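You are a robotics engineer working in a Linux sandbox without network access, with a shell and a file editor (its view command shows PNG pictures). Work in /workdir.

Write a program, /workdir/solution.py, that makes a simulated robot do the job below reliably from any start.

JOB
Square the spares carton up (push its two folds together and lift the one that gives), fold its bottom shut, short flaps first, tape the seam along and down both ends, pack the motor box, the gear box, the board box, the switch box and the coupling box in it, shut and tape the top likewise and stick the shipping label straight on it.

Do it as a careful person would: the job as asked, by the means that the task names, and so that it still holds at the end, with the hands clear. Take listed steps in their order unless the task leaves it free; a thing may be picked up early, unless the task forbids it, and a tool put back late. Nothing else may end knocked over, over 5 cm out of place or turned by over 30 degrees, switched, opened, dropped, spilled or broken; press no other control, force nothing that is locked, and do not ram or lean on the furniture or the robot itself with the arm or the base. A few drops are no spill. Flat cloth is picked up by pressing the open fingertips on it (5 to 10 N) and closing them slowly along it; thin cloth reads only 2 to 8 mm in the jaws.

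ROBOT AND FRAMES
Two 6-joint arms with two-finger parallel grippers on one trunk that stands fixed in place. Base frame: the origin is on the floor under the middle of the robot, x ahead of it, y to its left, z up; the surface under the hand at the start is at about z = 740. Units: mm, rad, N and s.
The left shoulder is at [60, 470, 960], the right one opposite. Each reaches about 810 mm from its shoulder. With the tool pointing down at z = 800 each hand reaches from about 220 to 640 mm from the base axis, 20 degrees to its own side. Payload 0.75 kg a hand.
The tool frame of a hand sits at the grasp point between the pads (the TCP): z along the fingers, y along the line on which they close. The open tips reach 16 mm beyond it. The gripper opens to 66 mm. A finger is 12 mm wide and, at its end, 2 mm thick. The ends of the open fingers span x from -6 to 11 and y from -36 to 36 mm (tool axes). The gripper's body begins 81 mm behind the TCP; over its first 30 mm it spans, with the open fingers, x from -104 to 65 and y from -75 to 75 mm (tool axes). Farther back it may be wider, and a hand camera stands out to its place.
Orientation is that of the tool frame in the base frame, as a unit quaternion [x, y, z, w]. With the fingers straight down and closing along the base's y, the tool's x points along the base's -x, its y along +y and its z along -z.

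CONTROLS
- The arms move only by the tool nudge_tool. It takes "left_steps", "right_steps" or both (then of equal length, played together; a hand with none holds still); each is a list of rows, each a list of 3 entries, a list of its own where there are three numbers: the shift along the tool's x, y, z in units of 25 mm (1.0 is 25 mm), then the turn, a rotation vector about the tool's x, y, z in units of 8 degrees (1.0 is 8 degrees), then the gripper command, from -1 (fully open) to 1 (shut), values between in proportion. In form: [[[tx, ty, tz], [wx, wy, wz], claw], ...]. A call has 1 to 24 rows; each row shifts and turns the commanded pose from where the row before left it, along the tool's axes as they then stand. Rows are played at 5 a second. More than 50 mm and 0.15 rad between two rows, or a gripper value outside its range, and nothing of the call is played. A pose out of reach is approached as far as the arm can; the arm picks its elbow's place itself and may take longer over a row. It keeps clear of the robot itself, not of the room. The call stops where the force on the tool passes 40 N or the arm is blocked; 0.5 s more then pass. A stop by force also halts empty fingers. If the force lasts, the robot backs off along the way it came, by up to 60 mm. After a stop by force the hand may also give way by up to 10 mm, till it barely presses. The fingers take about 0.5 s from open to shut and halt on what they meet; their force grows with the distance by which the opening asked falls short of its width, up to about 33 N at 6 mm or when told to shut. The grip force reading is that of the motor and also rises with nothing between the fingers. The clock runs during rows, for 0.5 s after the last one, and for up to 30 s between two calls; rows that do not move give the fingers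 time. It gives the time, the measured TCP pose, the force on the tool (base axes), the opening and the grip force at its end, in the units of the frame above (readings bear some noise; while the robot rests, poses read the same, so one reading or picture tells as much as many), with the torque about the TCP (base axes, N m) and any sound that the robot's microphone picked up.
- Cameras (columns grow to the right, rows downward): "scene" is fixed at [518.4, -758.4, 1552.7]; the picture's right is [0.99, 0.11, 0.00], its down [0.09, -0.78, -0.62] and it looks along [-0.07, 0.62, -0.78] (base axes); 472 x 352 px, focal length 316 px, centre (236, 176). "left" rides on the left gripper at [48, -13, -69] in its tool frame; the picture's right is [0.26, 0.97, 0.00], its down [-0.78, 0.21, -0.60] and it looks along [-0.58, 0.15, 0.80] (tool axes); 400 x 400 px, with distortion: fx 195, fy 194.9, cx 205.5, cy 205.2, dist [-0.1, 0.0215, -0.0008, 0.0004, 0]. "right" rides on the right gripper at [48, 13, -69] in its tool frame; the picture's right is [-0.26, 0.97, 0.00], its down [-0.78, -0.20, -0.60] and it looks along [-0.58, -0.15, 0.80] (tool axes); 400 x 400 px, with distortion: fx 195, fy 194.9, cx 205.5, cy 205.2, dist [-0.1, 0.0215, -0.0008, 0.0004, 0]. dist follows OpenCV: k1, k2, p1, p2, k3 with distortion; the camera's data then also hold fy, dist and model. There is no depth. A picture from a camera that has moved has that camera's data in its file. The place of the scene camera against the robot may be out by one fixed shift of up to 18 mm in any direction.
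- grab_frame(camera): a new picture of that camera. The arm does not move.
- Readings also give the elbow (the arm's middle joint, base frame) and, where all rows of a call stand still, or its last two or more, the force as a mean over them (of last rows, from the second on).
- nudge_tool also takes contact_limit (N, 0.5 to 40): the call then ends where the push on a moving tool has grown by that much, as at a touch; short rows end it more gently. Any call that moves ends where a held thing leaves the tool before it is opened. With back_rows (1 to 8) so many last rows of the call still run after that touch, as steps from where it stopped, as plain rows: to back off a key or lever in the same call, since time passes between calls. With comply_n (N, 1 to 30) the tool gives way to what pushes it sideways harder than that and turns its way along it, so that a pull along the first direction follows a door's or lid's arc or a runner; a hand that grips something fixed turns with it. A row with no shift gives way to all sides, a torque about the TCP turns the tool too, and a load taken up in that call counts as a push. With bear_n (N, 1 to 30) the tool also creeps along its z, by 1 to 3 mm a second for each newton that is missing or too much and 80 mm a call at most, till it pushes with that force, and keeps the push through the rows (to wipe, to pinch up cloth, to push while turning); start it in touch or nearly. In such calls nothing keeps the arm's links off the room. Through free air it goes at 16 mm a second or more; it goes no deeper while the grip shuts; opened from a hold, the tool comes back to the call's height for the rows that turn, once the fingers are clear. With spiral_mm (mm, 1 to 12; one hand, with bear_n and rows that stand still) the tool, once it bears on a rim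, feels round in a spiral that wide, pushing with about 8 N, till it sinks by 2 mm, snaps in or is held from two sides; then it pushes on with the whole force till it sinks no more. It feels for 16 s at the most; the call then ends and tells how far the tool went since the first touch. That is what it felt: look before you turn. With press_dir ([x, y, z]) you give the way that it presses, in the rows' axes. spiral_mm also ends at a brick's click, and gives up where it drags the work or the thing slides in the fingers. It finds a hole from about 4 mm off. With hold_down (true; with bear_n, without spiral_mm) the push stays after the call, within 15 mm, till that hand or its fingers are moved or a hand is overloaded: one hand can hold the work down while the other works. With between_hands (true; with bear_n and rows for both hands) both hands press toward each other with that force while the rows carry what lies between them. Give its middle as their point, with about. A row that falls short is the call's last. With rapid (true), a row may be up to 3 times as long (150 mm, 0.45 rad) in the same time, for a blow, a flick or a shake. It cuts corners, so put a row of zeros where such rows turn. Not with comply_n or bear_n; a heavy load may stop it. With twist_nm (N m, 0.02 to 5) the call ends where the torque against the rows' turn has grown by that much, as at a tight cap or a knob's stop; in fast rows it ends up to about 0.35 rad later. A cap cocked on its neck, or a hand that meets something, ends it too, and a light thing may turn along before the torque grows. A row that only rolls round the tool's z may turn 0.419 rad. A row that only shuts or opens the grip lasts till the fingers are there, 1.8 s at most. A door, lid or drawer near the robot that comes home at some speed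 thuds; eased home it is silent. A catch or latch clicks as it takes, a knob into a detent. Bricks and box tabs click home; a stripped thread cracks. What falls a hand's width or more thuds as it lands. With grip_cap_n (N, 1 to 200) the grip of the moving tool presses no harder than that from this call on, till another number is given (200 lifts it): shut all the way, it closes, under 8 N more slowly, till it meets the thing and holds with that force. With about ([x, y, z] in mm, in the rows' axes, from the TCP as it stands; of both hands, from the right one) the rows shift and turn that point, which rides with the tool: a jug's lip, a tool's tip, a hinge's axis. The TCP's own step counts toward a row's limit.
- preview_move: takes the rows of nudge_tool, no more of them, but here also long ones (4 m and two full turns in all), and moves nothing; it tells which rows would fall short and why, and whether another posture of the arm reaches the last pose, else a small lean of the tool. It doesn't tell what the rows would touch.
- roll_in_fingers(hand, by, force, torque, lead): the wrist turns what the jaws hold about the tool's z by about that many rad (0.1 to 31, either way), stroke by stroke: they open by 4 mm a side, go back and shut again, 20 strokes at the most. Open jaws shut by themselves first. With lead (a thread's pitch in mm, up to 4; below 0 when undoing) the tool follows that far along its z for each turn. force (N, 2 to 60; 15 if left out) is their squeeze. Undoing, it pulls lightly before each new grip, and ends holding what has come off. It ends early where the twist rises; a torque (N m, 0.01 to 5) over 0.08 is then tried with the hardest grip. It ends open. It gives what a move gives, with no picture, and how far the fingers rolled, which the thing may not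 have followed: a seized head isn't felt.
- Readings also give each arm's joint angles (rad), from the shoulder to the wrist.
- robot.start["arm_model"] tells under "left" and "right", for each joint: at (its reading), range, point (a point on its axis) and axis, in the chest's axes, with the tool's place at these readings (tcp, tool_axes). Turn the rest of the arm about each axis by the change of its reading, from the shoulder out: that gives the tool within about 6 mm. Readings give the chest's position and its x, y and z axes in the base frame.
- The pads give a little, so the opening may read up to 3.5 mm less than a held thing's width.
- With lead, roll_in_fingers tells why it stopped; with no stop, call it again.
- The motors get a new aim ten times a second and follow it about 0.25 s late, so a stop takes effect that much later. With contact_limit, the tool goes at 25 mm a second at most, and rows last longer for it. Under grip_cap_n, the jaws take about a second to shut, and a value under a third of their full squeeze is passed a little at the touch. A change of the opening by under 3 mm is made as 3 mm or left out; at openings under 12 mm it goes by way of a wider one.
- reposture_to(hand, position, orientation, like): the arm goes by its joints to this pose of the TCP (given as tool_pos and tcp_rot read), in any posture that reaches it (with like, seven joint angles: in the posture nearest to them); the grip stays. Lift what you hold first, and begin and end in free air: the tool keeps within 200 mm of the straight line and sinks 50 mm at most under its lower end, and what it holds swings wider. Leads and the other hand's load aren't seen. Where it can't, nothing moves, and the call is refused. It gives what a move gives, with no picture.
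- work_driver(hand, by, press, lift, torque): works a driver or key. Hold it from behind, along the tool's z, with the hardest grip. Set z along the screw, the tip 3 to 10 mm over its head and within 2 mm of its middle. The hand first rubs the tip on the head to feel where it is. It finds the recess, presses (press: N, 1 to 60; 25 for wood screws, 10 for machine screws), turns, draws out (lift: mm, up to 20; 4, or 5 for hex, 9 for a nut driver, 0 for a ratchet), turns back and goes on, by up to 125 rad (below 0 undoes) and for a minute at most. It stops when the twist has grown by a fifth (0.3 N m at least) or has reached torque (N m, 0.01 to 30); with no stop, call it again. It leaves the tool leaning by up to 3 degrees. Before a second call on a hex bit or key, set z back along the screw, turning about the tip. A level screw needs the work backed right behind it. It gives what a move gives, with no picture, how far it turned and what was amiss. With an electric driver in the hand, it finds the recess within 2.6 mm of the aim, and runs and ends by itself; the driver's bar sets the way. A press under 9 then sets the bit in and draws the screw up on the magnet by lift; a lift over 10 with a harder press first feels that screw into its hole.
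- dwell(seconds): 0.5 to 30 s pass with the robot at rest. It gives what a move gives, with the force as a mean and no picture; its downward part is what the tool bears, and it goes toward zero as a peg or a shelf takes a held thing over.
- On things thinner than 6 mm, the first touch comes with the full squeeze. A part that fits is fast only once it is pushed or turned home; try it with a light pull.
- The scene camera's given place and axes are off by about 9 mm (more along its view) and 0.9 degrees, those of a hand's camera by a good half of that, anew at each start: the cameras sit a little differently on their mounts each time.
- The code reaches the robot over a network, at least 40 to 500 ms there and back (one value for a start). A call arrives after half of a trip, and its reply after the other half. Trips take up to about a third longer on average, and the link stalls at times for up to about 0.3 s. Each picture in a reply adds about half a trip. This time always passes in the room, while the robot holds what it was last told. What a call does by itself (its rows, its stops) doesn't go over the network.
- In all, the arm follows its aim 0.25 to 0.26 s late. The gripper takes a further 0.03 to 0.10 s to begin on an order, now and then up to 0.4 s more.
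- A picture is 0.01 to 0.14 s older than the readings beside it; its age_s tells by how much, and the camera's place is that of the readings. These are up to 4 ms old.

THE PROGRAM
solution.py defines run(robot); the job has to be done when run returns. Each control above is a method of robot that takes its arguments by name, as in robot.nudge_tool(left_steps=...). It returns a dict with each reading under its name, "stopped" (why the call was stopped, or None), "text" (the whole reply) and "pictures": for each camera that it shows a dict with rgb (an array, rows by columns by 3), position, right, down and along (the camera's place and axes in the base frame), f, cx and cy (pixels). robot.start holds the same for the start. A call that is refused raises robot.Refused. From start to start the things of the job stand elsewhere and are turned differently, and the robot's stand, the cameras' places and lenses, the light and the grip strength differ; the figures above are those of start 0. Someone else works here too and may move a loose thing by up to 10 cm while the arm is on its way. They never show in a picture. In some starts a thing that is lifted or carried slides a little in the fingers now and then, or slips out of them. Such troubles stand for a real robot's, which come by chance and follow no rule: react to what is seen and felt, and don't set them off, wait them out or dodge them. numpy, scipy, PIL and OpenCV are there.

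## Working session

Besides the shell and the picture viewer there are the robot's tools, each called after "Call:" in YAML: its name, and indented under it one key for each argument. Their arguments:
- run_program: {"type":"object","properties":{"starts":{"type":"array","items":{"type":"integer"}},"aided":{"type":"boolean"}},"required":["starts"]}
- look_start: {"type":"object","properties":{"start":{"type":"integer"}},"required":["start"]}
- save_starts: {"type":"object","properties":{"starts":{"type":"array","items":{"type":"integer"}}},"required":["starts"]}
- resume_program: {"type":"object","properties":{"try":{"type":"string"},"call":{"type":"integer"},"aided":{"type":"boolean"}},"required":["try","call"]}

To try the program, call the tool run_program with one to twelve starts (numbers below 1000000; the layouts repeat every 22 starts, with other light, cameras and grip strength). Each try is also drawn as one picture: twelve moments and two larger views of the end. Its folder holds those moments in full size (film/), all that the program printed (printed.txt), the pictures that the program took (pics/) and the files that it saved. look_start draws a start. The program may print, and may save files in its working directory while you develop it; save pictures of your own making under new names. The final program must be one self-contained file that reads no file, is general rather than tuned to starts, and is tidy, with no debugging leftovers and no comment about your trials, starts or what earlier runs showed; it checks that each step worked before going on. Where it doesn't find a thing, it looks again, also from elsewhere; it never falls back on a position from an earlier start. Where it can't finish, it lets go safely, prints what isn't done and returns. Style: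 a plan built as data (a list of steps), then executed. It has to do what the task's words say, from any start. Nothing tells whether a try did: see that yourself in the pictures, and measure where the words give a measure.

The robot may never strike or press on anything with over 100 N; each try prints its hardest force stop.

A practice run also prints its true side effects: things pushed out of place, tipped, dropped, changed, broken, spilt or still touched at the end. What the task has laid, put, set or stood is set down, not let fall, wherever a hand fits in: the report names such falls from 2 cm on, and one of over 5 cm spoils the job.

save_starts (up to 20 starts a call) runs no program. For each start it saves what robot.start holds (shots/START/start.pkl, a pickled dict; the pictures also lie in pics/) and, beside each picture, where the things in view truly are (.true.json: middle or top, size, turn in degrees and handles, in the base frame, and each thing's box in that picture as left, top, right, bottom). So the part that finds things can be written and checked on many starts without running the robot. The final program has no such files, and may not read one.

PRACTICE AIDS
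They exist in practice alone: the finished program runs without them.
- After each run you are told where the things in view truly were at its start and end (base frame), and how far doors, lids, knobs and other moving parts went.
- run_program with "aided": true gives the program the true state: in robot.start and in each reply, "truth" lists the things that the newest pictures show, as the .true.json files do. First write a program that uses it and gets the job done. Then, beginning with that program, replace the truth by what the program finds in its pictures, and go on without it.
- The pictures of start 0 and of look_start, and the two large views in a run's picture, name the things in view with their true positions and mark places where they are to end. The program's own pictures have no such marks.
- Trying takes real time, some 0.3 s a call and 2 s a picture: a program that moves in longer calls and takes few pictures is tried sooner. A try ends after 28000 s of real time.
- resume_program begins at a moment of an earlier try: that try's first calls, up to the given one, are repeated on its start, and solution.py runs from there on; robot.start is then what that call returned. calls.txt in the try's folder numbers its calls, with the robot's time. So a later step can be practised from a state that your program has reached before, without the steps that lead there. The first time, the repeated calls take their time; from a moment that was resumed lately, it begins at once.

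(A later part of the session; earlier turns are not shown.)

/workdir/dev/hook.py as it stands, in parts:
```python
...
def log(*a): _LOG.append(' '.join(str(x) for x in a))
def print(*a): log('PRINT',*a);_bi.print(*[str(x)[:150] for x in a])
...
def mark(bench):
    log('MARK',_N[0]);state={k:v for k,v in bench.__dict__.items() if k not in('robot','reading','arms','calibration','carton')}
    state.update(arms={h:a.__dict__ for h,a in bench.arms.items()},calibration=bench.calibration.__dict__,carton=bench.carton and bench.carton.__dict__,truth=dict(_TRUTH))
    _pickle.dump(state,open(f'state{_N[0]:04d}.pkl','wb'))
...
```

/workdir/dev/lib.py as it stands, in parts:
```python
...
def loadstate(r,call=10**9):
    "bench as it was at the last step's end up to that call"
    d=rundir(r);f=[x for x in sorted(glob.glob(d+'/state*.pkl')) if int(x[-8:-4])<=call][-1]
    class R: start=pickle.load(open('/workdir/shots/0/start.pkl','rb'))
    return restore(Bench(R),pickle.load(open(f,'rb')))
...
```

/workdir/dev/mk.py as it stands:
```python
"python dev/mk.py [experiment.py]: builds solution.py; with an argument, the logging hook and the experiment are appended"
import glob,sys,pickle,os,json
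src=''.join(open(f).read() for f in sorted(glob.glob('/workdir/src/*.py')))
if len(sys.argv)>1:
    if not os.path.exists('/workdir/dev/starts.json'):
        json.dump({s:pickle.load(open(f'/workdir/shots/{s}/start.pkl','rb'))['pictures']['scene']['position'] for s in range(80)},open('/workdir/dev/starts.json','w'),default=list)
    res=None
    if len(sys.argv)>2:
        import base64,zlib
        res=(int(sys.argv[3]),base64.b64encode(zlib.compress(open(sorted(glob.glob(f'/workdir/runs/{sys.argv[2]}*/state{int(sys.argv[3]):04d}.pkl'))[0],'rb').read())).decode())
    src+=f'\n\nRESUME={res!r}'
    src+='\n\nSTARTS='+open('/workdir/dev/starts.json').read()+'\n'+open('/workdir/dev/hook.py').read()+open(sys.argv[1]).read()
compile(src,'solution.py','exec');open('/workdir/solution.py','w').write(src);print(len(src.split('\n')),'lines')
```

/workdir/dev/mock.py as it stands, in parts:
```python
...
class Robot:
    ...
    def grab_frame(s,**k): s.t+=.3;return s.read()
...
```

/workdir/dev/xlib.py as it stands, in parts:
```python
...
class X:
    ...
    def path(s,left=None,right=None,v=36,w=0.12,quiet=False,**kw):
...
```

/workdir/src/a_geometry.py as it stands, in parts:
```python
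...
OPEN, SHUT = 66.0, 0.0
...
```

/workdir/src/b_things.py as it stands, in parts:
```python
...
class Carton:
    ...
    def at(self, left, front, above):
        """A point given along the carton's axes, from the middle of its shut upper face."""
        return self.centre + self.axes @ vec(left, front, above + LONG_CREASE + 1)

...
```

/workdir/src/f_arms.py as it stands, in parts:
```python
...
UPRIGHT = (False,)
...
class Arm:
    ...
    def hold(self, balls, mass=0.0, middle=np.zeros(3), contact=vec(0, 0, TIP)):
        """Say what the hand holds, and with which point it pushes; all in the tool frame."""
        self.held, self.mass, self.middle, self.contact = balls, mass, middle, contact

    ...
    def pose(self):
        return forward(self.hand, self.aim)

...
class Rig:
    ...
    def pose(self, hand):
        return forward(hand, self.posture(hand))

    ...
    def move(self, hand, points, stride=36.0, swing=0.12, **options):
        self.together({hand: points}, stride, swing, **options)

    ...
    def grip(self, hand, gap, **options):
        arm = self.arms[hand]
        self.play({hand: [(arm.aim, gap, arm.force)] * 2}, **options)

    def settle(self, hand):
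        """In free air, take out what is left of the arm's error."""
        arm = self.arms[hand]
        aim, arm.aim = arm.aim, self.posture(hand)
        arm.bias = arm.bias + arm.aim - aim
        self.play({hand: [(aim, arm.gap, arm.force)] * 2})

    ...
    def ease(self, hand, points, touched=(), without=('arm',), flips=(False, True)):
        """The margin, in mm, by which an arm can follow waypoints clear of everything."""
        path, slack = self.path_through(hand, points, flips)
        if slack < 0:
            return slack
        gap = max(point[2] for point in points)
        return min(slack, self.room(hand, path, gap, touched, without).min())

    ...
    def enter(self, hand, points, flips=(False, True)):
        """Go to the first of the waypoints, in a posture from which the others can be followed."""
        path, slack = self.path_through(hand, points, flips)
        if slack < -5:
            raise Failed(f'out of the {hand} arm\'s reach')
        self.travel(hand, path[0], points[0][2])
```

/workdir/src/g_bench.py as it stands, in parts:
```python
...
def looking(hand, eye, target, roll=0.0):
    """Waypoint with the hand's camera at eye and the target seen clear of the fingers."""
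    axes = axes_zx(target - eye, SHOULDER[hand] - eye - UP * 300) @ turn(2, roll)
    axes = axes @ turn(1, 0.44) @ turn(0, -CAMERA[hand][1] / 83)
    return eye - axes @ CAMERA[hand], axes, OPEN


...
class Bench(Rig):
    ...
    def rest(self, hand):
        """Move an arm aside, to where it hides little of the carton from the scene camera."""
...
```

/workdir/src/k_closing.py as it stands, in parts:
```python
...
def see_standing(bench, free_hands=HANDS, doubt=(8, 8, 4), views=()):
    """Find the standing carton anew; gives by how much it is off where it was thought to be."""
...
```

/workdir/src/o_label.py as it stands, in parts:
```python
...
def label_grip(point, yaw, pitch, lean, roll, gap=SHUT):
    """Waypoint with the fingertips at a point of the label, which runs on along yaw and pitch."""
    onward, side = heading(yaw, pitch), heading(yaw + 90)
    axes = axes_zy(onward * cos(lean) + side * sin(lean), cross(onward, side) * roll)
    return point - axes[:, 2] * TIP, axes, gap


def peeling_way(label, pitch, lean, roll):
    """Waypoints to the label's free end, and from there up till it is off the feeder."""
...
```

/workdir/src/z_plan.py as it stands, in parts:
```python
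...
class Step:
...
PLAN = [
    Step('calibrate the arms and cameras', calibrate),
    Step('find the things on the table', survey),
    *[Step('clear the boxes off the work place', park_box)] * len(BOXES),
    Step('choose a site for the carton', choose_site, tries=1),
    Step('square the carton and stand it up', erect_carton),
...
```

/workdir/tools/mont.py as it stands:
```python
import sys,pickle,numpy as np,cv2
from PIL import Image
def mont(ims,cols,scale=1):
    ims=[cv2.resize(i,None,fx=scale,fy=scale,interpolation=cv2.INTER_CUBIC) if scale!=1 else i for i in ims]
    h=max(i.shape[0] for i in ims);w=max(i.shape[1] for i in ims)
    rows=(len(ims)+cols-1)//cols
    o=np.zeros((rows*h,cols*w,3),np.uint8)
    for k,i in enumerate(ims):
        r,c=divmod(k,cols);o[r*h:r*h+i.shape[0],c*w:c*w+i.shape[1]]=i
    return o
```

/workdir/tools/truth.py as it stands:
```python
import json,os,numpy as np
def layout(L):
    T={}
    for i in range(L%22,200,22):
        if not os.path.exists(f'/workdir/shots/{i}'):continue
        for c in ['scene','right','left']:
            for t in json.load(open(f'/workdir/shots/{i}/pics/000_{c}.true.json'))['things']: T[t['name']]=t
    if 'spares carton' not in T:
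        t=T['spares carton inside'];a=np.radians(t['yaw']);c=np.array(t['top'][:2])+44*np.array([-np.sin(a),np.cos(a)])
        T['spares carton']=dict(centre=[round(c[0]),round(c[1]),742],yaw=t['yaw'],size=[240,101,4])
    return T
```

```bash
cd /workdir && cat src/k_closing.py src/l_taping.py
```

```text
# -------------------------------------------------- steps: folding the flaps

def see_standing(bench, free_hands=HANDS, doubt=(8, 8, 4), views=()):
    """Find the standing carton anew; gives by how much it is off where it was thought to be."""
    before = bench.carton
    skews = not any(before.upper + before.lower)
    bench.see_carton(lambda v: replace(before, centre=vec(*v[:2], before.centre[2]),
                                       axes=yawed(v[2]), opening=v[3] if skews else 90.0),
                     (*before.centre[:2], before.yaw, before.opening), (*doubt, 12 if skews else 0.1),
                     free_hands, views)
    return np.abs(corners(bench.carton.blocks()) - corners(before.blocks())).max()


def right_flap_way(carton):
    """The right hand pinches its short flap, squares the tube by it and folds the flap half way.

    An open tube is worked well past square first, so that its creases give and it stays square.
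    """
    def grip(opening, angle=0, gap=SHUT):
        return carton.opened(opening).pinch('right', angle, -50, 35, gap, 80)

    square = 90 if carton.shut_below else 91
    openings = [] if carton.shut_below else [*np.linspace(carton.opening, 132, 7)[1:], 118, 104, square]
    first = grip(carton.opening, 0, OPEN)
    return ([drawn_back(first, 60, OPEN), first] + [grip(opening) for opening in openings]
            + [pushing(grip(square, angle), -UP * force)
               for angle, force in ((0, 7), (10, 9), (24, 9), (39, 9), (54, 7))])


def right_stroke_way(carton):
    """The outer fingertip strokes the flap down.

    In the open tube it creases the flap so far that it stays down, and comes out again.
    Over the contents it goes on to hold the flap.
    """
    stations = [(58, -61, 35, 53, 12, 69), (70, -62, 35, 46, 22, 70), (84, -60, 35, 34, 32, 68)]
    if carton.shut_below:
        stations += [(94, -48, 30, 14, 34, 66), (96, -25, 20, -12, 28, 62), (95, -5, 12, -35, 12, 50)]
    else:
        stations += [(angle, -58, 36, tilt, 34, radius) for angle, tilt, radius in (
            (100, 20, 64), (120, 12, 56), (138, 11, 50), (110, 11, 52), (80, 11, 58))]
    return [carton.stroke('right', *station) for station in stations]


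def right_flap_hold(carton):
    """The right hand's waypoints to keep its flap down from outside, clear of the back flap."""
    point = carton.stroke('right', 95, 36, 0, -46, SHUT, 34)
    return [shifted(point[:3], UP * 45), point, pushing(point, -UP * 7)]


def steadying_grip(carton, gap=SHUT):
    return carton.pinch('front', 0, -30, -20, gap)


def bracing_way(carton):
    """The right hand astride the front flap's end, one fingertip on its flap, one on the wall."""
    axes = carton.pinch('front', -20, 0, -57)[1]
    inner = -np.sign(axes[:, 1] @ carton.axes[:, 1])
    wide, narrow = (carton.press('right', 98, 51, 32, axes, gap, inner * gap / 2) for gap in (60, 37))
    return [shifted(wide[:3], carton.axes @ vec(-40, 10, 75)), shifted(wide[:3], UP * 25),
            pushing(wide, -UP * 6), pushing(narrow, -UP * 6)]


def straddle(carton, short, roll=0.0, gap=OPEN):
    """The left hand astride the back flap's end, its inner fingertip on the left flap."""
    axes = carton.pinch('back', roll, 0, 50 - roll / 10)[1]
    inner = np.sign(axes[:, 1] @ carton.axes[:, 1])
    radius = np.interp(short, (15, 75, 104), (73, 55, 36))
    return carton.press('left', short, -34, radius, axes, gap, inner * gap / 2)


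def left_flap_way(carton):
    way = [straddle(carton, short) for short in (-18, 0, 15, 30, 45, 60, 75, 88)]
    return [shifted(way[0], carton.axes @ vec(15, 0, 60))] + way


def back_flap_way(carton):
    """The outer finger folds the back flap, while the inner one keeps the left flap under it.

    At the end it slides to and fro along the flap, so that friction cannot keep it off its place.
    """
    def harder(point, forward, down):
        return pushing(point, point[3] + carton.axes @ vec(0, forward, -down))

    way = [harder(straddle(carton, 100, roll, gap), forward, down)
           for roll, gap, forward, down in ((0, 66, 0, 2), (25, 62, 2, 3), (45, 52, 6, 5),
                                            (49, 39, 8, 6))]
    return way + [harder(carton.stroke('back', angle, along, 45, tilt, gap, radius), forward, down)
                  for angle, along, tilt, gap, radius, forward, down in (
                      (64, 86, 44, 35, 41, 5, 5), (69, 86, 20, 54, 42, 4, 3),
                      (80, 84, 4, 62, 44, 2.5, 2), (90, 80, -6, 54, 48, 2.5, 1),
                      (90, 52, -10, 12, 56, 0.5, 1), (90, 88, -10, 12, 56, 0, 1),
                      (90, 66, -10, 12, 56, 0, 1))]


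def back_flap_hold(carton):
    return pushing(carton.stroke('back', 90, 70, 45, -12, SHUT, 56), -UP * 13)


def front_flap_way(carton):
    """The right hand's fingertip folds the front flap."""
    axes = carton.pinch('front', -30, 0, -25)[1]
    way = [carton.press('front', angle, -20, np.interp(angle, (15, 90), (74, 62)), axes)
           for angle in (-20, 0, 15, 30, 45, 60, 75, 90)]
    return [shifted(way[0], UP * 70)] + way


def seam_hold(carton):
    """The left hand's waypoints from holding the back flap to holding both across the seam."""
    def astride(tilt, force):
        return pushing(carton.stroke('back', 90, 70, 50, tilt, 60, 56), -UP * force)
    return [astride(-12, 10), astride(0, 15)]


def fold_right_flap(bench):
    """The left hand holds the carton by its back flap while the right one folds the right flap."""
    see_standing(bench)
    hold, square = back_flap_grip(bench.carton, OPEN), bench.carton.opened(90)
    way = [drawn_back(hold, 70, OPEN), hold] + left_flap_way(square) + back_flap_way(square)
    bench.make_way('left', way)
    bench.enter('left', way)
    bench.enter('right', right_flap_way(bench.carton) + right_stroke_way(square))
    if see_standing(bench, ()) > 20:
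        raise Failed('the carton has been moved')
    hold, way = back_flap_grip(bench.carton, OPEN), right_flap_way(bench.carton)
    pinch_flap(bench, 'left', hold)
    bench.move('left', [pushing(back_flap_grip(bench.carton), -UP * 6)], 8)
    pinch_flap(bench, 'right', way[1])
    bench.move('right', way[2:-4], 12, 0.07)
    bench.move('right', way[-4:], 7, 0.07)
    bench.put_carton(bench.carton.opened(90).folded(right=90))
    bench.move('right', right_stroke_way(bench.carton), 7, 0.07)
    if bench.carton.shut_below:
        bench.move('right', right_flap_hold(bench.carton)[1:], 10)
    else:
        bench.shift('right', UP * 90, 20)
        grip = steadying_grip(bench.carton, OPEN)
        bench.enter('right', [drawn_back(grip, 60, OPEN), grip])
        pinch_flap(bench, 'right', grip)
        bench.move('right', [pushing(steadying_grip(bench.carton), -UP * 8)], 8)


def let_go(bench, hand, gap, distance):
    here = bench.arms[hand].pose
    bench.move(hand, [drawn_back(here, 0, gap)] * 2 + [drawn_back(here, distance, gap)], 20)


def fold_left_flap(bench):
    way = left_flap_way(bench.carton)
    let_go(bench, 'left', 44, 75)
    bench.move('left', way[:2], 25)
    bench.move('left', way[2:], 7)
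    bench.put_carton(bench.carton.folded(left=90))


def fold_back_flap(bench):
    carton = bench.carton
    if not carton.shut_below:
        let_go(bench, 'right', OPEN, 60)
        way = bracing_way(carton)
        bench.enter('right', way)
        bench.move('right', way[1:], 12)
    bench.move('left', back_flap_way(carton) + [back_flap_hold(carton)], 7, 0.06)
    bench.put_carton(carton.folded(back=90))
    if carton.shut_below:
        bench.shift('right', carton.axes @ vec(-25, 0, 30), 10)
        bench.shift('right', carton.axes @ vec(-15, 0, 80), 25)
    else:
        bench.move('right', bracing_way(carton)[-2::-1], 15)
    see_standing(bench, ())


def fold_front_flap(bench):
    way = front_flap_way(bench.carton)
    bench.enter('right', way)
    bench.move('right', way[1:2], 20)
    bench.move('right', way[2:], 8)
    bench.put_carton(bench.carton.folded(front=90))
    bench.move('left', seam_hold(bench.carton), 7, 0.06)
    bench.shift('right', UP * 20, 8)
    bench.shift('right', UP * 70)
    see_standing(bench, ())


# ------------------------------------------------------------ steps: taping

GUN_MASS, GUN_HANDLE_WIDTH = 0.33, 22.0
GUN_TAKEN, GUN_CARRIED = vec(-48, 0, -3, 35, 0), vec(-51, 0, -3.5, 51.5, 0)
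HOVER = 14.0


@dataclass
class Stretch:
    """A part of the tape's way: the stations in the air before it, and those on the card.

    A station is the roller's middle along the seam and above it, and the gun's slope.
    The roller may be off the card's plane by leeway; the tape is heard to rip as it sticks.
    """
    approach: list
    stations: list
    normal: tuple = (0, 0, 1)
    force: float = 6.0
    leeway: float = 4.0
    rips: int = 2


FAR_END = Stretch([(-170, 62, 70), (-160, -10, 84)], [(-136, -46, 86), (-136, -4, 86)],
                  (-1, 0, 0), 6.0, 14)
SEAM = [Stretch([(-150, 30, 80)], [(-112, 12, 76), (-50, 12, 76)]),
        Stretch([], [(-56, 12, 76), (10, 12, 74)]),
        Stretch([], [(4, 12, 74), (70, 12, 72)]),
        Stretch([], [(64, 12, 72), (116, 12, 70)])]
NEAR_END = Stretch([(150, 22, 44)], [(136, -2, 20), (136, -42, 20)], (1, 0, 0), 4.5, 10)
CUT = [(152, 10, 36), (110, 70, 52), (50, 80, 58)]
TAPING = [station for part in (FAR_END, *SEAM, NEAR_END)
          for station in part.approach + part.stations] + CUT


def tool_on_gun(grip):
    """The tool's pose in the gun's frame; grip is its place on the handle, its lean and its skew."""
    lean, skew = grip[3:]
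    axes = yawed(skew) @ axes_zy(vec(sin(lean), 0, -cos(lean)), vec(0, -1, 0))
    return grip[:3] + vec(0, HANDLE[0, 1], 0), axes


def gun_way(carton, grip, stations, shift=(0, 0, 0)):
    """Waypoints that lead the gun's roller through the stations, shifted along the carton's axes."""
    (left, front, _), way = carton.axes.T, []
    for along, above, slope in stations:
        axes = np.column_stack([-left * cos(slope) - UP * sin(slope),
                                UP * cos(slope) - left * sin(slope), front])
        pose = carton.at(*vec(along, 0, above) + shift) - axes @ ROLLER, axes
        way.append(compose(pose, tool_on_gun(grip)) + (SHUT,))
    return way


def hold_gun(arm, grip):
    origin, axes = invert(tool_on_gun(grip))
    balls = np.column_stack([origin + GUN_BALLS[:, :3] @ axes.T, GUN_BALLS[:, 3]])
    arm.hold(balls, GUN_MASS, origin + axes @ ROLL, origin + axes @ ROLLER)


def edge_hold(carton):
    """The left hand's waypoints to hold the carton down beside the gun's way."""
    toward = heading(carton.yaw + 150, 32)
    axes = axes_zx(toward, cross(toward, UP))
    point = touching(carton.at(84, -68, 0), UP, axes, SHUT)
    return [shifted(point, UP * 35), pushing(point, -UP * 12)]


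def on_lying_gun(place, grip, gap, rise):
    """Waypoints from above the lying gun down to a grip on it."""
    point = compose(gun_lying(*place), tool_on_gun(grip)) + (gap,)
    return [shifted(point, UP * rise), point]


def see_lying_gun(bench):
    """Find the gun anew with the right hand's camera; gives by how much it is off."""
    before = bench.gun
    views = [bench.look('right')]
    match = locate(lambda v: gun_red_parts(gun_lying(*v)), before, (6, 6, 3),
                   [Sight.of(views[0], 'red')])
    place = match.values if match.good(0.6, 40) else None
    for height in (260, 380):
        if place is None:
            views += [bench.peek(vec(*before[:2], TABLE), height, 'right'), bench.look('scene')]
            place = find_gun(views, cells_near(bench.things['gun'], 200))
    if place is None:
        raise Failed('the tape gun is not to be seen')
    place[2] = before[2] + (place[2] - before[2] + 180) % 360 - 180
    bench.put_gun(place)
    return norm((place - before) * (1, 1, 2)) + 100 * (len(views) > 1)


def see_held_gun(bench):
    """Find how the gun sits in the fingers."""
    if abs(bench.gap('right') + 1 - GUN_HANDLE_WIDTH) > 5:
        raise Slipped('the tape gun is gone from the fingers')
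    view, tool = bench.look('right'), bench.pose('right')
    view.hidden = view.border
    for spread in vec(4, 2, 3, 4, 2), vec(15, 3, 6, 10, 3):
        match = locate(lambda grip: gun_red_parts(compose(tool, invert(tool_on_gun(grip)))),
                       bench.gun_grip, spread, [Sight.of(view, 'red')])
        if match.good(0.45, 90):
            bench.gun_grip = match.values
            break
    hold_gun(bench.arms['right'], bench.gun_grip)


def take_gun(bench):
    """Grip the handle from the side; the gun then droops till its handle rests against the hand."""
    for _ in range(3):
        bench.enter('right', on_lying_gun(bench.gun, GUN_TAKEN, OPEN, 90), UPRIGHT)
        if see_lying_gun(bench) < 25:
            break
    bench.move('right', on_lying_gun(bench.gun, GUN_TAKEN, OPEN, 40), 10)
    bench.settle('right')
    bench.grip('right', SHUT)
    if abs(bench.gap('right') + 1 - GUN_HANDLE_WIDTH) > 4.5:
        raise Failed('the fingers did not close on the gun\'s handle')
    bench.gun_grip, bench.gun_aside, bench.things['gun'] = GUN_CARRIED, 0.0, []
    bench.move('right', [pushing(on_lying_gun(bench.gun, GUN_TAKEN, SHUT, 40)[0], UP * 3)], 5)
    hold_gun(bench.arms['right'], GUN_CARRIED)
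    bench.move('right', on_lying_gun(bench.gun, GUN_CARRIED, SHUT, 110)[:1], 10, 0.06)
    see_held_gun(bench)


def roll_tape(bench, stretch):
    """Press the roller on and roll it along; where no tape is heard, try beside that line."""
    carton, normal, before = bench.carton, vec(*stretch.normal), bench.heard.count('rip')

    def lead(stations, aside, height, stride, force=0.0):
        shift = vec(0, bench.gun_aside + aside, 0) + normal * height
        bench.move('right', [pushing(point, carton.axes @ normal * -force) for point
                             in gun_way(carton, bench.gun_grip, stations, shift)], stride, 0.06)

    height, first, last = 0.0, stretch.stations[:1], stretch.stations[-1:]
    lead(stretch.approach, 0, 0, 14)
    for aside in (0, 9, -9, 18, -18):
        see_held_gun(bench)
        lead(first, aside, height + HOVER, 14)
        bench.settle('right')
        for _ in range(4):
            lead(first, aside, height, 4, stretch.force)
            error = bench.lag('right') @ carton.axes @ normal
            if abs(error) < stretch.leeway:
                break
            height += error
            if abs(height) > 28:
                raise Failed('the roller does not meet the carton where it should')
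        lead(stretch.stations[1:], aside, height, 4, stretch.force)
        lead(last, aside, height + HOVER, 6)
        if bench.heard.count('rip') - before >= stretch.rips:
            bench.gun_aside += aside
            return
    raise Failed('the tape does not stick')


def tape_far_end(bench):
    bench.enter('right', gun_way(bench.carton, bench.gun_grip, TAPING), UPRIGHT)
    roll_tape(bench, FAR_END)


def tape_seam(bench):
    """Once the tape holds the flaps, the left hand moves out of the gun's way."""
    roll_tape(bench, SEAM[0])
    bench.shift('left', UP * 25, 8)
    way = edge_hold(bench.carton)
    bench.move('left', way[:1], 20, 0.1)
    bench.move('left', way[1:], 8)
    for stretch in SEAM[1:]:
        roll_tape(bench, stretch)


def tape_near_end(bench):
    roll_tape(bench, NEAR_END)
    bench.move('right', gun_way(bench.carton, bench.gun_grip, CUT), 12, 0.06)
    bench.shift('left', UP * 40, 10)


def return_gun(bench):
    """The gun lands on its nose and settles flat as the hand comes down."""
    arm = bench.arms['right']
    bench.rest('left')
    see_held_gun(bench)
    landing = vec(*bench.gun_grip[:3], GUN_TAKEN[3], bench.gun_grip[4])
    above, down = on_lying_gun(bench.gun_home, landing, SHUT, 70)
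    bench.enter('right', on_lying_gun(bench.gun_home, bench.gun_grip, SHUT, 100)[:1] + [above, down],
                UPRIGHT)
    bench.move('right', [above], 10, 0.06)
    bench.settle('right')
    bench.move('right', [pushing(down, -UP * 4)], 5)
    arm.hold(NOTHING)
    bench.move('right', [down], 4)
    bench.grip('right', 50)
    bench.put_gun(bench.gun_home)
    bench.move('right', on_lying_gun(bench.gun, GUN_TAKEN, OPEN, 90)[:1], 15)
    see_lying_gun(bench)
```

```bash
cd /workdir && cat src/i_boxes.py src/m_flip.py src/n_packing.py; cat dev/lib.py dev/mock.py
```

```text
# ------------------------------------------------------------ steps: boxes

def size_of(box):
    return 2 * np.linalg.norm(box[1:], axis=1)


def frame_of(box):
    return box[0], box[1:].T * 2 / size_of(box)


def box_grips(size):
    """Tool poses in a box's frame, with the width they grip: easy and upright ones first."""
    leans = (0, 12, -12, 24, -24, 34, -34, 44, -44, 54, -54)
    for tight, lean, side, sign in itertools.product((False, True), leans, (1, 0), (1, -1)):
        if size[side] < OPEN - 3 and (size[side] > OPEN - 8) == tight:
            jaws = np.eye(3)[side] * sign
            axes = axes_zy(cross(UP, jaws) * sin(lean) - UP * cos(lean), jaws)
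            height = max(size[2] - 20, 5.5 + TIP * cos(lean) + 6 * abs(sin(lean)))
            yield (UP * (height - size[2] / 2), axes), size[side]


def onto(box, grip, gap, rise, cant=0.0):
    """Waypoints from above a box down to a grip on it; cant tips the jaws' line."""
    position, axes = compose(frame_of(box), grip)
    axes = spin(cross(axes[:, 1], UP) * np.radians(cant)) @ axes
    position = position + UP * abs(cant) * 0.35
    return [(position + UP * rise, axes, gap), (position, axes, gap)]


@dataclass
class Carry:
    """How a box is to be gripped, and where it is to be set down from how high."""
    grip: tuple
    width: float
    cant: float
    place: np.ndarray
    rise: float


def plan_carry(bench, hand, name, places, rise=60.0, leeway=6.0, touched=('table',)):
    """The most upright grip with which the box can go to the first of the places, or None."""
    box, without = bench.things[name][0], ('arm', name)
    for cants in ((0,), (10, -10)):
        grips = [(grip, width, cant) for grip, width in box_grips(size_of(box)) for cant in cants
                 if bench.ease(hand, onto(box, grip, OPEN, 70, cant), ['table'], without, UPRIGHT) > 4]
        for (grip, width, cant), place in itertools.product(grips, places):
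            above, down = onto(place, grip, min(OPEN, width + 12), rise)
            sway = cross(down[1][:, 1], UP) * 9
            way = [above, down, shifted(down, sway), shifted(down, -sway)]
            if bench.ease(hand, way, touched, without, UPRIGHT) > leeway:
                return Carry(grip, width, cant, place, rise)
    return None


def search_box(bench, name):
    """Look for a box that is not where it was, from ever more places."""
    last, views = bench.things[name][0][0], []
    for offset in (0, -170, 170, -400, 400, -650):
        target = vec(np.clip(last[0], 380, 560), np.clip(last[1] + offset, -950, 350), TABLE)
        views += [bench.peek(target), bench.look('scene')]
        if bench.see_box(name, views, 130) or bench.see_box(name, views, 900):
            return
    raise Failed(f'the {name} is not to be seen')


def take_box(bench, hand, name, carry):
    """Look at the box from just above, grip it and lift it."""
    arm, box = bench.arms[hand], bench.things[name][0]
    way = onto(box, carry.grip, OPEN, 70, carry.cant)
    bench.make_way(hand, way)
    bench.enter(hand, way, UPRIGHT)
    if not bench.see_box(name, [bench.look(hand)], 60):
        search_box(bench, name)
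        raise Failed(f'the {name} was not where it had been')
    seen = bench.things[name][0]
    seen[1:3] *= np.sign(seen[1] @ box[1])
    if np.abs(corners(seen) - corners(box)).max() > 22:
        raise Failed(f'the {name} has been moved')
    above, down = onto(seen, carry.grip, OPEN, 30, carry.cant)
    bench.move(hand, [above, down], 9)
    if norm(bench.lag(hand)) > 8:
        raise Failed(f'the fingers did not get round the {name}')
    bench.grip(hand, SHUT)
    if abs(bench.gap(hand) + 1 - carry.width) > 4.5:
        raise Failed(f'the fingers did not close on the {name}')
    size = size_of(seen)
    middle, axes = invert(carry.grip)
    ends = np.linspace(-1, 1, 3)[:, None] * axes[:, 0] * (size[0] - size[1]) / 2
    arm.hold(np.insert(middle + ends, 3, np.hypot(*size[1:]) / 2 + 2, axis=1))
    bench.shift(hand, UP * 75, 15)


def check_held(bench, hand, name, carry):
    if abs(bench.gap(hand) + 1 - carry.width) > 5:
        raise Slipped(f'the {name} is gone from the fingers')


def bring_box(bench, hand, name, carry):
    way = onto(carry.place, carry.grip, SHUT, carry.rise)
    bench.make_way(hand, way)
    bench.enter(hand, way, UPRIGHT)
    bench.settle(hand)
    check_held(bench, hand, name, carry)


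def set_box_down(bench, hand, name, carry):
    above, down = onto(carry.place, carry.grip, SHUT, carry.rise)
    bench.move(hand, [shifted(down, UP * 16)], 16)
    check_held(bench, hand, name, carry)
    bench.move(hand, [shifted(down, UP * -2.5)], 5)
    bench.grip(hand, min(OPEN, carry.width + 14))
    bench.arms[hand].hold(NOTHING)
    bench.shift(hand, UP * 30, 10)
    bench.shift(hand, UP * (carry.rise - 28), 25)


def carry_box(bench, hand, name, carry, stages=(bring_box, set_box_down)):
    """Take a box through the stages. If it falls, find it again; if a stage fails, put it back."""
    take_box(bench, hand, name, carry)
    origin, bench.things[name] = bench.things[name][0], []
    try:
        for stage in stages:
            stage(bench, hand, name, carry)
        bench.things[name] = [carry.place]
    except Slipped:
        bench.things[name] = [box_block(size_of(origin), *bench.pose(hand)[0][:2], 0)]
        back_off(bench)
        search_box(bench, name)
        raise
    except Failed:
        try:
            if len(bench.arms[hand].held):
                bench.shift(hand, UP * max(0, carry.place[0, 2] + carry.rise - bench.pose(hand)[0][2]))
                for stage in (bring_box, set_box_down):
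                    stage(bench, hand, name, replace(carry, place=origin, rise=70.0))
        finally:
            bench.things[name] = [origin]
        raise


def free_spots(bench, name, room):
    """Bare cells, 15 mm apart, where a box has room."""
    free = (bench.depth > 55) & (smooth(bench.clear.astype(np.float32), 60) > 0.9)
    free &= ~cells_near(bench.loose([name]), room) & ~cells_near(bench.things['gun'], 88)
    return GRID[::3, ::3][free[::3, ::3]]


def parking_places(bench, name):
    """Places beyond the tape gun, nearest to the right arm first."""
    size, shoulder = size_of(bench.things[name][0]), SHOULDER['right'][:2]
    spots = [spot for spot in free_spots(bench, name, 62) if spot[1] < bench.gun[1]]
    spots.sort(key=lambda spot: norm(spot - shoulder))
    return [box_block(size, *spot, bearing(spot - shoulder) + more)
            for spot in spots[:40] for more in (0, 180, 90, 270)]


def relay_places(bench, name):
    """Places between the arms, from which the right hand can take the box on."""
    size = size_of(bench.things[name][0])
    spots = sorted(free_spots(bench, name, 68), key=lambda spot: norm(spot - (300, 0)))
    return [box_block(size, *spot, bearing(spot - SHOULDER['right'][:2]) + more)
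            for spot in spots[:30] for more in (0, 180)]


def parked(bench, name):
    return bench.things[name][0][0][1] < bench.gun[1] - 40


def park_box(bench):
    """Move one more box beyond the tape gun, by way of the left hand if need be."""
    names = sorted((name for name in BOXES if not parked(bench, name)),
                   key=lambda name: norm(bench.things[name][0][0] - SHOULDER['right']))
    for hand, name in itertools.chain(*(itertools.product([hand], names) for hand in HANDS[::-1])):
        places = (parking_places if hand == 'right' else relay_places)(bench, name)
        carry = plan_carry(bench, hand, name, places)
        if carry:
            carry_box(bench, hand, name, carry)
            if hand == 'left':
                bench.rest(hand)
                carry = plan_carry(bench, 'right', name, parking_places(bench, name))
                if not carry:
                    raise Failed(f'the right hand cannot take the {name} on')
                carry_box(bench, 'right', name, carry)
            return
    if names:
        raise Failed('out of reach: ' + ', '.join(names))


# -------------------------------------------- steps: turning the carton over

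TURNING_AXIS, TURNING_HEIGHT, SQUEEZE = -78.0, 180.0, 11.0


def turning_ways(carton, site):
    """Each hand's waypoints to squeeze the carton by its short walls and roll it onto the site.

    The left hand's two fingertips turn it; the right hand's shut ones are the pivot.
    """
    start = carton.at(0, 0, TURNING_AXIS)
    end = vec(*site[:2], TABLE - TURNING_AXIS)

    def grips(share, rise, clear, force):
        middle = start + (end - start) * share
        middle[2] += rise * (TABLE + TURNING_HEIGHT - middle[2])
        yaw = carton.yaw + (site[2] - carton.yaw) * share
        left, front, _ = yawed(yaw).T
        jaws = spin(left * -np.radians(15 + 180 * share)) @ front
        dip = 8 * cos(180 * share)
        turner = axes_zy(-left * cos(dip) - cross(left, jaws) * sin(dip), jaws)
        pivot = axes_zx(heading(yaw - 24, 8), -UP)
        reach = left * (LENGTH / 2 + BOARD + clear)
        return (pushing(touching(middle + reach, left, turner, 60), -left * force),
                pushing(touching(middle - reach, -left, pivot, SHUT), left * force))

    stages = [grips(0, 0, 30, 0), grips(0, 0, 5, 0), grips(0, 0, 0, SQUEEZE)]
    stages += [grips(share, 1, 0, SQUEEZE) for share in np.linspace(0, 1, 13)]
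    stages += [grips(1, -0.04, 0, SQUEEZE), grips(1, 0, 5, 0), grips(1, 0, 30, 0)]
    return dict(zip(HANDS, map(list, zip(*stages))))


def turn_carton_over(bench):
    for hand in HANDS:
        bench.rest(hand)
    see_standing(bench)
    for hand, way in turning_ways(bench.carton, bench.site).items():
        bench.enter(hand, way)
        bench.settle(hand)
    if see_standing(bench, ()) > 20:
        raise Failed('the carton has been moved')
    ways = turning_ways(bench.carton, bench.site)

    def go(stages, stride):
        bench.together({hand: way[stages] for hand, way in ways.items()}, stride, 0.08)

    go(np.s_[:2], 10)
    go(np.s_[2:3], 5)
    if max(norm(bench.lag(hand)) for hand in HANDS) > 16:
        raise Failed('the hands do not meet the carton as they should')
    go(np.s_[3:4], 7)
    go(np.s_[4:-3], 12)
    go(np.s_[-3:-2], 7)
    go(np.s_[-2:], 6)
    bench.put_carton(Carton.standing(*bench.site, shut_below=True))
    for hand in HANDS:
        bench.rest(hand)
    see_standing(bench)


# ----------------------------------------------------------- steps: packing

STACK_PLACES, PACKING_HEIGHT = (48.0, -48.0), 215.0


def lower_stack(bench, name):
    """The stack to put a box on, so that both stay as low as can be when all are in."""
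    waiting = [name] + [other for other in BOXES if other in bench.things and other != name]
    heights = vec(*(size_of(bench.things[other][0])[2] for other in waiting))
    return min(itertools.product((0, 1), repeat=len(waiting)), key=lambda stacks: round(max(
        bench.stacks[stack] + heights[np.equal(stacks, stack)].sum() for stack in (0, 1))))[0]


def stack_places(carton, size, stack, height):
    """A box on a stack of that height, turned in each of four ways."""
    return [box_block(size, *carton.at(STACK_PLACES[stack], 0, 0)[:2], carton.yaw + more,
                      TABLE + 2 * BOARD + height) for more in (0, 180, 90, 270)]


def enter_carton(bench, hand, name, carry):
    """Line the hand up with the opening, which is barely wider, and go in between the flaps."""
    before = bench.carton
    see_standing(bench, (), views=[bench.look(hand, 2)])
    turned = bench.carton.axes @ before.axes.T
    carry.place = np.vstack([bench.carton.centre + turned @ (carry.place[0] - before.centre),
                             carry.place[1:] @ turned.T])
    above, down = onto(carry.place, carry.grip, SHUT, carry.rise)
    rim = bench.carton.at(0, 0, FLAP)[2] - down[0][2]
    bench.move(hand, [above, shifted(down, UP * (rim - 48))], 18)
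    bench.settle(hand)
    bench.move(hand, [shifted(down, UP * (rim - 94))], 7)
    if bench.lag(hand)[2] > 8:
        bench.move(hand, [above], 18)
        raise Failed('the hand caught on a flap')


def pack_box(bench, name):
    stack, size = lower_stack(bench, name), size_of(bench.things[name][0])
    places = stack_places(bench.carton, size, stack, bench.stacks[stack])
    carry = plan_carry(bench, 'right', name, places, PACKING_HEIGHT - bench.stacks[stack], 3,
                       ('table', 'carton'))
    if not carry:
        raise Failed(f'no grip takes the {name} into the carton')
    carry_box(bench, 'right', name, carry, (bring_box, enter_carton, set_box_down))
    bench.stacks[stack] += size[2]
    del bench.things[name]
"loads src/*.py into one namespace for offline tests"
import glob,sys,json,os,pickle,time
sys.path[:0]=['/workdir/tools']
for _f in sorted(glob.glob('/workdir/src/*.py')): exec(compile(open(_f).read(),_f,'exec'),globals())
from PIL import Image
from mont import mont
np.set_printoptions(precision=1,suppress=True,linewidth=200)
def loadpic(path):
    path=path.replace('.png','').replace('.json','');d=json.load(open(path+'.json'));d['rgb']=np.array(Image.open(path+'.png').convert('RGB'));return d
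def oldview(path,cam):
    p=loadpic(path);return View({**p['read'],'pictures':{cam:p}},cam)
def save(ims,cols,name='a'): Image.fromarray(mont([np.clip(i if i.ndim==3 else np.dstack([i]*3),0,255).astype(np.uint8) for i in ims],cols)).save(f'/workdir/v/{name}.png')
def show(view,pieces=(),s=1,col=(255,0,255),im=None):
    if im is None:
        im=view.rgb*(1-.35*(view.hidden>0))[...,None];im=cv2.resize(np.clip(im,0,255).astype(np.uint8),None,fx=s,fy=s,interpolation=cv2.INTER_CUBIC)
    for p in pieces: cv2.polylines(im,[cv2.convexHull(np.rint(((view.project(p)+.5)*s-.5)*16).astype(np.int32))],True,col,1,cv2.LINE_AA,4)
    return im
def chart(b,extra=(),s=2):
    "top view of a bench: robot at the bottom"
    im=np.dstack([b.clear*60,(b.depth>0)*70+b.clear*60,b.clear*90]).astype(np.uint8);im=cv2.resize(im,None,fx=s,fy=s,interpolation=cv2.INTER_NEAREST)
    px=lambda c:((c[:,:2]-GRID[0,0])/CELL*s)[:,::-1].astype(np.int32)
    for B,col in((b.loose(),(255,255,0)),(list(extra),(255,0,255))):
        for c in (corners(B) if B else []): cv2.polylines(im,[cv2.convexHull(px(c))],True,col,1)
    for h in HANDS: cv2.circle(im,tuple(map(int,px(SHOULDER[h][None])[0])),int(585/CELL*s),(255,255,255),1)
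    return im[::-1,::-1][:,40*s:]
def rundir(r): return sorted(glob.glob(f'/workdir/runs/{r}*'))[-1] if not os.path.isdir(f'/workdir/runs/{r}') else f'/workdir/runs/{r}'
def restore(b,state):
    st=dict(state);b.truth=st.pop('truth',None)
    b.calibration.__dict__.update(st.pop('calibration'))
    for h,a in st.pop('arms').items(): b.arms[h].__dict__.update(a)
    c=st.pop('carton');b.carton=c and Carton(**c);b.__dict__.update(st);return b
def loadstate(r,call=10**9):
    "bench as it was at the last step's end up to that call"
    d=rundir(r);f=[x for x in sorted(glob.glob(d+'/state*.pkl')) if int(x[-8:-4])<=call][-1]
    class R: start=pickle.load(open('/workdir/shots/0/start.pkl','rb'))
    return restore(Bench(R),pickle.load(open(f,'rb')))
def runviews(r,b,lo=0,hi=10**9):
    out=[];rd={}
    for n,x in readings(r).items():
        rd={**rd,**x}
        for cam,p in rd['pictures'].items():
            if lo<=n<=hi:
                v=b.calibration.place(View({**rd,'pictures':{cam:{**p,'rgb':cv2.imdecode(p['rgb'],1)}}},cam));v.n=n;out.append(v)
    return out
def readings(r):
    f=rundir(r)+'/readings.pkl';return pickle.load(open(f,'rb')) if os.path.exists(f) else {}
"kinematic dry run: the robot goes where it is told, vision returns the guess"
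import sys;sys.path.insert(0,'/workdir/dev')
import lib
from lib import *
from truth import layout
ALL=pickle.load(open('/tmp/all.pkl','rb'))
class Refused(Exception): pass
class Robot:
    Refused=Refused
    def __init__(s,st): s.start=pickle.load(open(f'/workdir/shots/{st}/start.pkl','rb'));s.t=0;s.n=0;s.rep=0
    def read(s):
        r=dict(s.start,time=s.t,stopped=None,text='');s.n+=1
        for h,a in s.b.arms.items():
            r[f'{h}_joint angles']=np.insert(a.aim*MIRROR[h],2,0).tolist();r[f'{h}_finger_gap']=max(a.gap,s.width.get(h,3))
        return r
    width={}
    def nudge_tool(s,**k):
        n=max(len(v) for kk,v in k.items() if kk.endswith('steps'));s.t+=n*.2+.8
        for h,a in s.b.arms.items():
            if f'{h}_steps' in k:
                assert 1<=len(k[f'{h}_steps'])<=24
                d=norm(a.command[0]-a.pose[0])
                if d>55: print('   command',round(d),'off',h)
        return s.read()
    def reposture_to(s,**k): s.t+=2.2;s.rep+=1;return s.read()
    def grab_frame(s,**k): s.t+=.3;return s.read()
def see(s,make,guess,spread,*a,**k): s.put_carton(make(vec(*guess)));s.robot.t+=.5;return vec(*guess)
Bench.see_carton=see
Bench.see_box=lambda s,*a:True
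Rig.look=lambda s,*c:None
_take=take_box
def take_box(b,h,n,c): b.robot.width={h:c.width-1};_take(b,h,n,c)
_set=set_box_down
def set_box_down(b,h,n,c): _set(b,h,n,c);b.robot.width={}
lib.take_box,lib.set_box_down=take_box,set_box_down
def bench(st):
    r=Robot(st);b=r.b=Bench(r);b.__dict__.update(copy.deepcopy(ALL[st]));b.things.pop('unseen',None)
    c=layout(st)['spares carton'];b.put_carton(Carton.lying(*c['centre'][:2],c['yaw']+180,2));b.gun_home=b.gun
    for h in HANDS: b.rest(h)
    return b
if os.path.exists('/workdir/dev/mock2.py'): exec(open('/workdir/dev/mock2.py').read())
if __name__=='__main__':
  for st in map(int,sys.argv[1:]) if sys.argv[1:] else ALL:
    b=bench(st);out=[]
    for step in PLAN[2:]:
        t,c=b.robot.t,time.time()
        try: step.action(b,*step.arguments)
        except Failed as e:
            import traceback;out.append(f'FAILED {step.purpose}: {e} '+' '.join(f'{f.name}:{f.lineno}' for f in traceback.extract_tb(e.__traceback__)[1:]));break
        out.append('%s %.0f/%.0f'%(step.action.__name__[:5],b.robot.t-t,time.time()-c))
    print(st,*out,'| total %.0f calls %d rep %d'%(b.robot.t,b.robot.n,b.robot.rep))
```

View /workdir/start0/pics/000_scene.png

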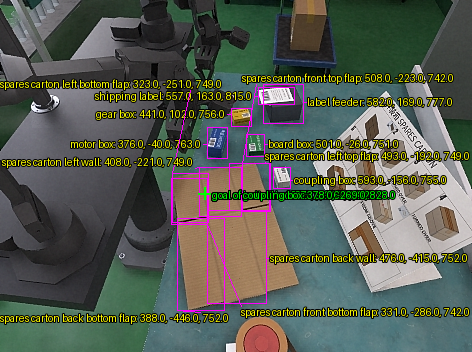

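```bash
cd /workdir && cat > /tmp/t55.py <<'E'
import sys;sys.path.insert(0,'/workdir/dev')
from lib import *
from truth import layout
b=loadstate('093',358);c=b.carton;print(c.centre,c.yaw,b.label)
for r,f in((1,False),(-1,True)):
  for bb in(41,-41):
    for p in(35,40,45,50):
      print(r,f,bb,p,[[round(b.ease('left',[label_grip(c.at(u,bb,h),c.yaw+180,p,0,r)],['carton'],flips=(f,))) for u in(20,42,60)] for h in(3,30,60,90)])
for L in range(22):
    T=layout(L);l=T['shipping label'];print(L,[round(x) for x in l['centre']],l['yaw'],'carton',[round(x) for x in T['spares carton']['centre'][:2]],'gun',[round(x) for x in T.get('tape gun',{}).get('centre',[0,0])[:2]])
E
python /tmp/t55.py; cat tools/truth.py
```

```text
[ 460.9 -202.   877.5] 124.99884417883737 [556.  165.6  15.1]
1 False 41 35 [[0, 22, 37], [-4, 17, 34], [-11, 10, 27], [-19, 1, 18]]
1 False 41 40 [[-13, 8, 25], [-19, 2, 20], [-26, -5, 12], [-35, -14, 3]]
1 False 41 45 [[-28, -7, 10], [-34, -13, 4], [-42, -21, -4], [-51, -31, -14]]
1 False 41 50 [[-44, -23, -6], [-51, -30, -12], [-59, -38, -21], [-68, -48, -31]]
1 False -41 35 [[8, 30, 37], [3, 25, 42], [-4, 18, 35], [-12, 9, 26]]
1 False -41 40 [[-6, 16, 34], [-11, 10, 28], [-19, 3, 20], [-27, -7, 10]]
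1 False -41 45 [[-21, 1, 18], [-27, -5, 12], [-35, -14, 4], [-44, -23, -6]]
1 False -41 50 [[-37, -15, 2], [-43, -22, -5], [-52, -31, -14], [-61, -41, -24]]
-1 True 41 35 [[0, 22, 39], [-4, 17, 34], [-11, 10, 25], [-19, 1, 18]]
-1 True 41 40 [[-13, 8, 20], [-19, 2, 15], [-26, -5, 10], [-35, -14, 3]]
-1 True 41 45 [[-28, -7, 5], [-34, -13, 2], [-42, -21, -4], [-51, -31, -14]]
-1 True 41 50 [[-44, -23, -6], [-51, -30, -12], [-59, -38, -21], [-68, -48, -31]]
-1 True -41 35 [[-21, -18, -15], [-22, -19, -17], [-23, -21, -19], [-23, -22, -21]]
-1 True -41 40 [[-24, -22, -20], [-24, -22, -21], [-24, -23, -22], [-27, -24, -23]]
-1 True -41 45 [[-25, -24, -23], [-27, -24, -24], [-35, -25, -24], [-44, -25, -25]]
-1 True -41 50 [[-37, -25, -25], [-43, -25, -25], [-52, -31, -25], [-61, -41, -25]]
0 [557, 162, 815] -75.0 carton [420, -255] gun [0, 0]
1 [645, 175, 815] -90.0 carton [490, -125] gun [0, 0]
2 [656, 139, 815] -99.0 carton [418, -255] gun [0, 0]
3 [636, 68, 815] -91.0 carton [459, -259] gun [0, 0]
4 [674, 164, 815] -112.0 carton [423, -209] gun [0, 0]
5 [633, 84, 815] -108.0 carton [447, -242] gun [0, 0]
6 [585, 58, 815] -76.0 carton [366, -274] gun [0, 0]
7 [686, 143, 815] -87.0 carton [500, -209] gun [0, 0]
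8 [645, 125, 815] -90.0 carton [490, -175] gun [0, 0]
9 [704, 175, 815] -102.0 carton [455, -124] gun [0, 0]
10 [652, -105, 815] -96.0 carton [441, -346] gun [0, 0]
11 [632, 85, 815] -98.0 carton [445, -220] gun [0, 0]
12 [542, -45, 815] -78.0 carton [479, -377] gun [0, 0]
13 [582, 36, 815] -86.0 carton [426, -266] gun [0, 0]
14 [599, 60, 815] -103.0 carton [414, -289] gun [0, 0]
15 [608, 135, 815] -68.0 carton [361, -123] gun [0, 0]
16 [696, 148, 815] -91.0 carton [503, -168] gun [0, 0]
17 [647, -68, 815] -80.0 carton [452, -308] gun [0, 0]
18 [596, 127, 815] -90.0 carton [447, -268] gun [0, 0]
19 [590, 90, 815] -74.0 carton [345, -236] gun [0, 0]
20 [646, 80, 815] -104.0 carton [383, -243] gun [0, 0]
21 [637, -68, 815] -73.0 carton [520, -334] gun [0, 0]
import json,os,numpy as np
def layout(L):
    T={}
    for i in range(L%22,200,22):
        if not os.path.exists(f'/workdir/shots/{i}'):continue
        for c in ['scene','right','left']:
            for t in json.load(open(f'/workdir/shots/{i}/pics/000_{c}.true.json'))['things']: T[t['name']]=t
    if 'spares carton' not in T:
        t=T['spares carton inside'];a=np.radians(t['yaw']);c=np.array(t['top'][:2])+44*np.array([-np.sin(a),np.cos(a)])
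        T['spares carton']=dict(centre=[round(c[0]),round(c[1]),742],yaw=t['yaw'],size=[240,101,4])
    return T
```

```bash
cd /workdir && cat > dev/x12.py <<'E'
def back_off(b): pass
def ls(b,cams=('right',)):
    for c in cams:
        x=b.robot.grab_frame(camera=c);T={t['name']:t for t in x['truth']}
        log('    snap',_N[0],c,{k:v for k,v in T.get('shipping label',{}).items() if k not in('name','box')},T.get('label feeder',{}).get('centre'),'tip',(b.pose('left')[0]+b.pose('left')[1][:,2]*16))
def t(b):
    b.rest('right');see_standing(b);c=b.carton
    roll=1
    w=peeling_way(b.label,25,0,roll);log('roll',roll,b.label,b.ease('left',w,['feeder']))
    b.enter('left',w,UPRIGHT);b.settle('left');ls(b,('left','scene'))
    b.move('left',w[1:3],8);b.settle('left');ls(b,('left','scene'));b.grip('left',SHUT);ls(b,('left','scene'))
    for p in w[3:]: b.move('left',[p],6,.06);ls(b,('scene',))
    ls(b,('left',))
    def lay(u,h,pitch,gap=SHUT): return label_grip(c.at(u,41,h),c.yaw+180,pitch,0,roll,gap)
    pts=[lay(72,h,30) for h in(90,70,55,40,28,16,5)]
    b.arms['left'].hold(np.array([[0,0,50,40],[0,0,90,40.]]))
    b.enter('left',[lay(72,120,30)]+pts,UPRIGHT)
    e=looking('right',c.at(-110,190,70),c.at(20,41,30));log('ease',b.ease('right',[e]))
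    b.enter('right',[e]);ls(b,('right','left'));mark(b)
    for p in pts: b.move('left',[p],6,.06);ls(b)
    mark(b)
    b.move('left',[lay(72,12,30,20)]*2,6);ls(b)
    b.move('left',[lay(92,20,30,20)],6);ls(b)
    b.move('left',[lay(122,40,30,20)],6);ls(b,('right','left','scene'))
PLAN[:]=[Step('t',t,tries=1)]
E
python dev/mk.py dev/x12.py 093 358
```

```text
2601 lines
```

Call:
resume_program:
  try: "093_start0"
  call: 358
  aided: true

```text
start 0: the program ran to its end; ended at 681 s after 48 calls; force stops 0; side effects: none; picture: runs/099_start0/film.png
truly, at the start (base frame, mm): spares carton middle [420.0, -255.0, 742.0], turned -71.0 degrees; motor box middle [376.0, -40.0, 763.0], turned -94.0 degrees; spares carton inside top [378.0, -269.0, 828.0], turned -71.0 degrees; gear box middle [441.0, 102.0, 756.0], turned 21.0 degrees; board box middle [501.0, -26.0, 751.0], turned -78.0 degrees; switch box middle [379.0, 196.0, 753.0], turned 48.0 degrees; coupling box middle [593.0, -156.0, 755.0], turned 106.0 degrees; shipping label middle [557.0, 163.0, 815.0], turned -75.0 degrees; spares carton left bottom flap middle [323.0, -251.0, 749.0], turned to 0.0 degrees (shut 90.0, open 0.0); spares carton left wall middle [408.0, -221.0, 749.0], turned to 2.0 degrees (shut 90.0, open 0.0); spares carton front bottom flap middle [331.0, -286.0, 742.0], turned to 0.0 degrees (shut 90.0, open 0.0); spares carton left top flap middle [493.0, -192.0, 749.0], turned to 0.0 degrees (shut 90.0, open 0.0); spares carton front top flap middle [508.0, -223.0, 742.0], turned to 0.0 degrees (shut 90.0, open 0.0); spares carton back bottom flap middle [388.0, -446.0, 752.0], turned to 0.0 degrees (shut 90.0, open 0.0); spares carton back wall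 middle [476.0, -415.0, 752.0], turned to 178.0 degrees (shut 90.0, open 0.0); label feeder middle [582.0, 169.0, 777.0], turned -75.0 degrees
truly, at the end (base frame, mm): spares carton middle [386.0, -251.0, 876.0], turned -55.0 degrees; motor box middle [370.0, -794.0, 763.0], turned 134.0 degrees; spares carton inside top [457.0, -201.0, 921.0], turned -55.0 degrees; gear box middle [479.0, -904.0, 756.0], turned -46.0 degrees; board box middle [369.0, -915.0, 751.0], turned -145.0 degrees; coupling box middle [492.0, -776.0, 755.0], turned 145.0 degrees; shipping label middle [406.0, -202.0, 929.0], turned -145.0 degrees; spares carton left bottom flap middle [412.0, -141.0, 923.0], turned to 89.8 degrees (shut 90.0, open 0.0); spares carton left wall middle [389.0, -104.0, 876.0], turned to 87.7 degrees (shut 90.0, open 0.0); spares carton front bottom flap middle [421.0, -226.0, 927.0], turned to 90.1 degrees (shut 90.0, open 0.0); spares carton right bottom flap middle [505.0, -267.0, 923.0], turned to 89.8 degrees (shut 90.0, open 0.0); spares carton back bottom flap middle [496.0, -182.0, 927.0], turned to 90.1 degrees (shut 90.0, open 0.0); spares carton right wall middle [529.0, -304.0, 876.0], turned to 87.7 degrees (shut 90.0, open 0.0); spares carton left top flap middle [388.0, -104.0, 787.0], turned to -1.1 degrees (shut 90.0, open 0.0); spares carton front top flap middle [387.0, -251.0, 783.0], turned to 1.0 degrees (shut 90.0, open 0.0); spares carton right top flap middle [529.0, -304.0, 787.0], turned to 0.0 degrees (shut 90.0, open 0.0)
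truly, parts that move: spares carton left bottom flap turns from 90 (shut) to 0 (open) degrees: 0 at the start, 0 to 89.8 on the way, 89.8 at the end; spares carton left wall turns from 90 (shut) to 0 (open) degrees: 2 at the start, 2 to 87.7 on the way, 87.7 at the end; spares carton front bottom flap turns from 90 (shut) to 0 (open) degrees: 0 at the start, 0 to 90.1 on the way, 90.1 at the end; spares carton left top flap turns from 90 (shut) to 0 (open) degrees: 0 at the start, -1.1 to 0 on the way, -1.1 at the end; spares carton front top flap turns from 90 (shut) to 0 (open) degrees: 0 at the start, 0 to 1 on the way, 1 at the end; spares carton back bottom flap turns from 90 (shut) to 0 (open) degrees: 0 at the start, 0 to 90.2 on the way, 90.1 at the end; spares carton back wall turns from 90 (shut) to 0 (open) degrees: 178 at the start, 92.3 to 178 on the way, 92.3 at the end; spares carton right wall turns from 90 (shut) to 0 (open) degrees: 87.7 at the start, 87.7 to 87.7 on the way, 87.7 at the end
done
```

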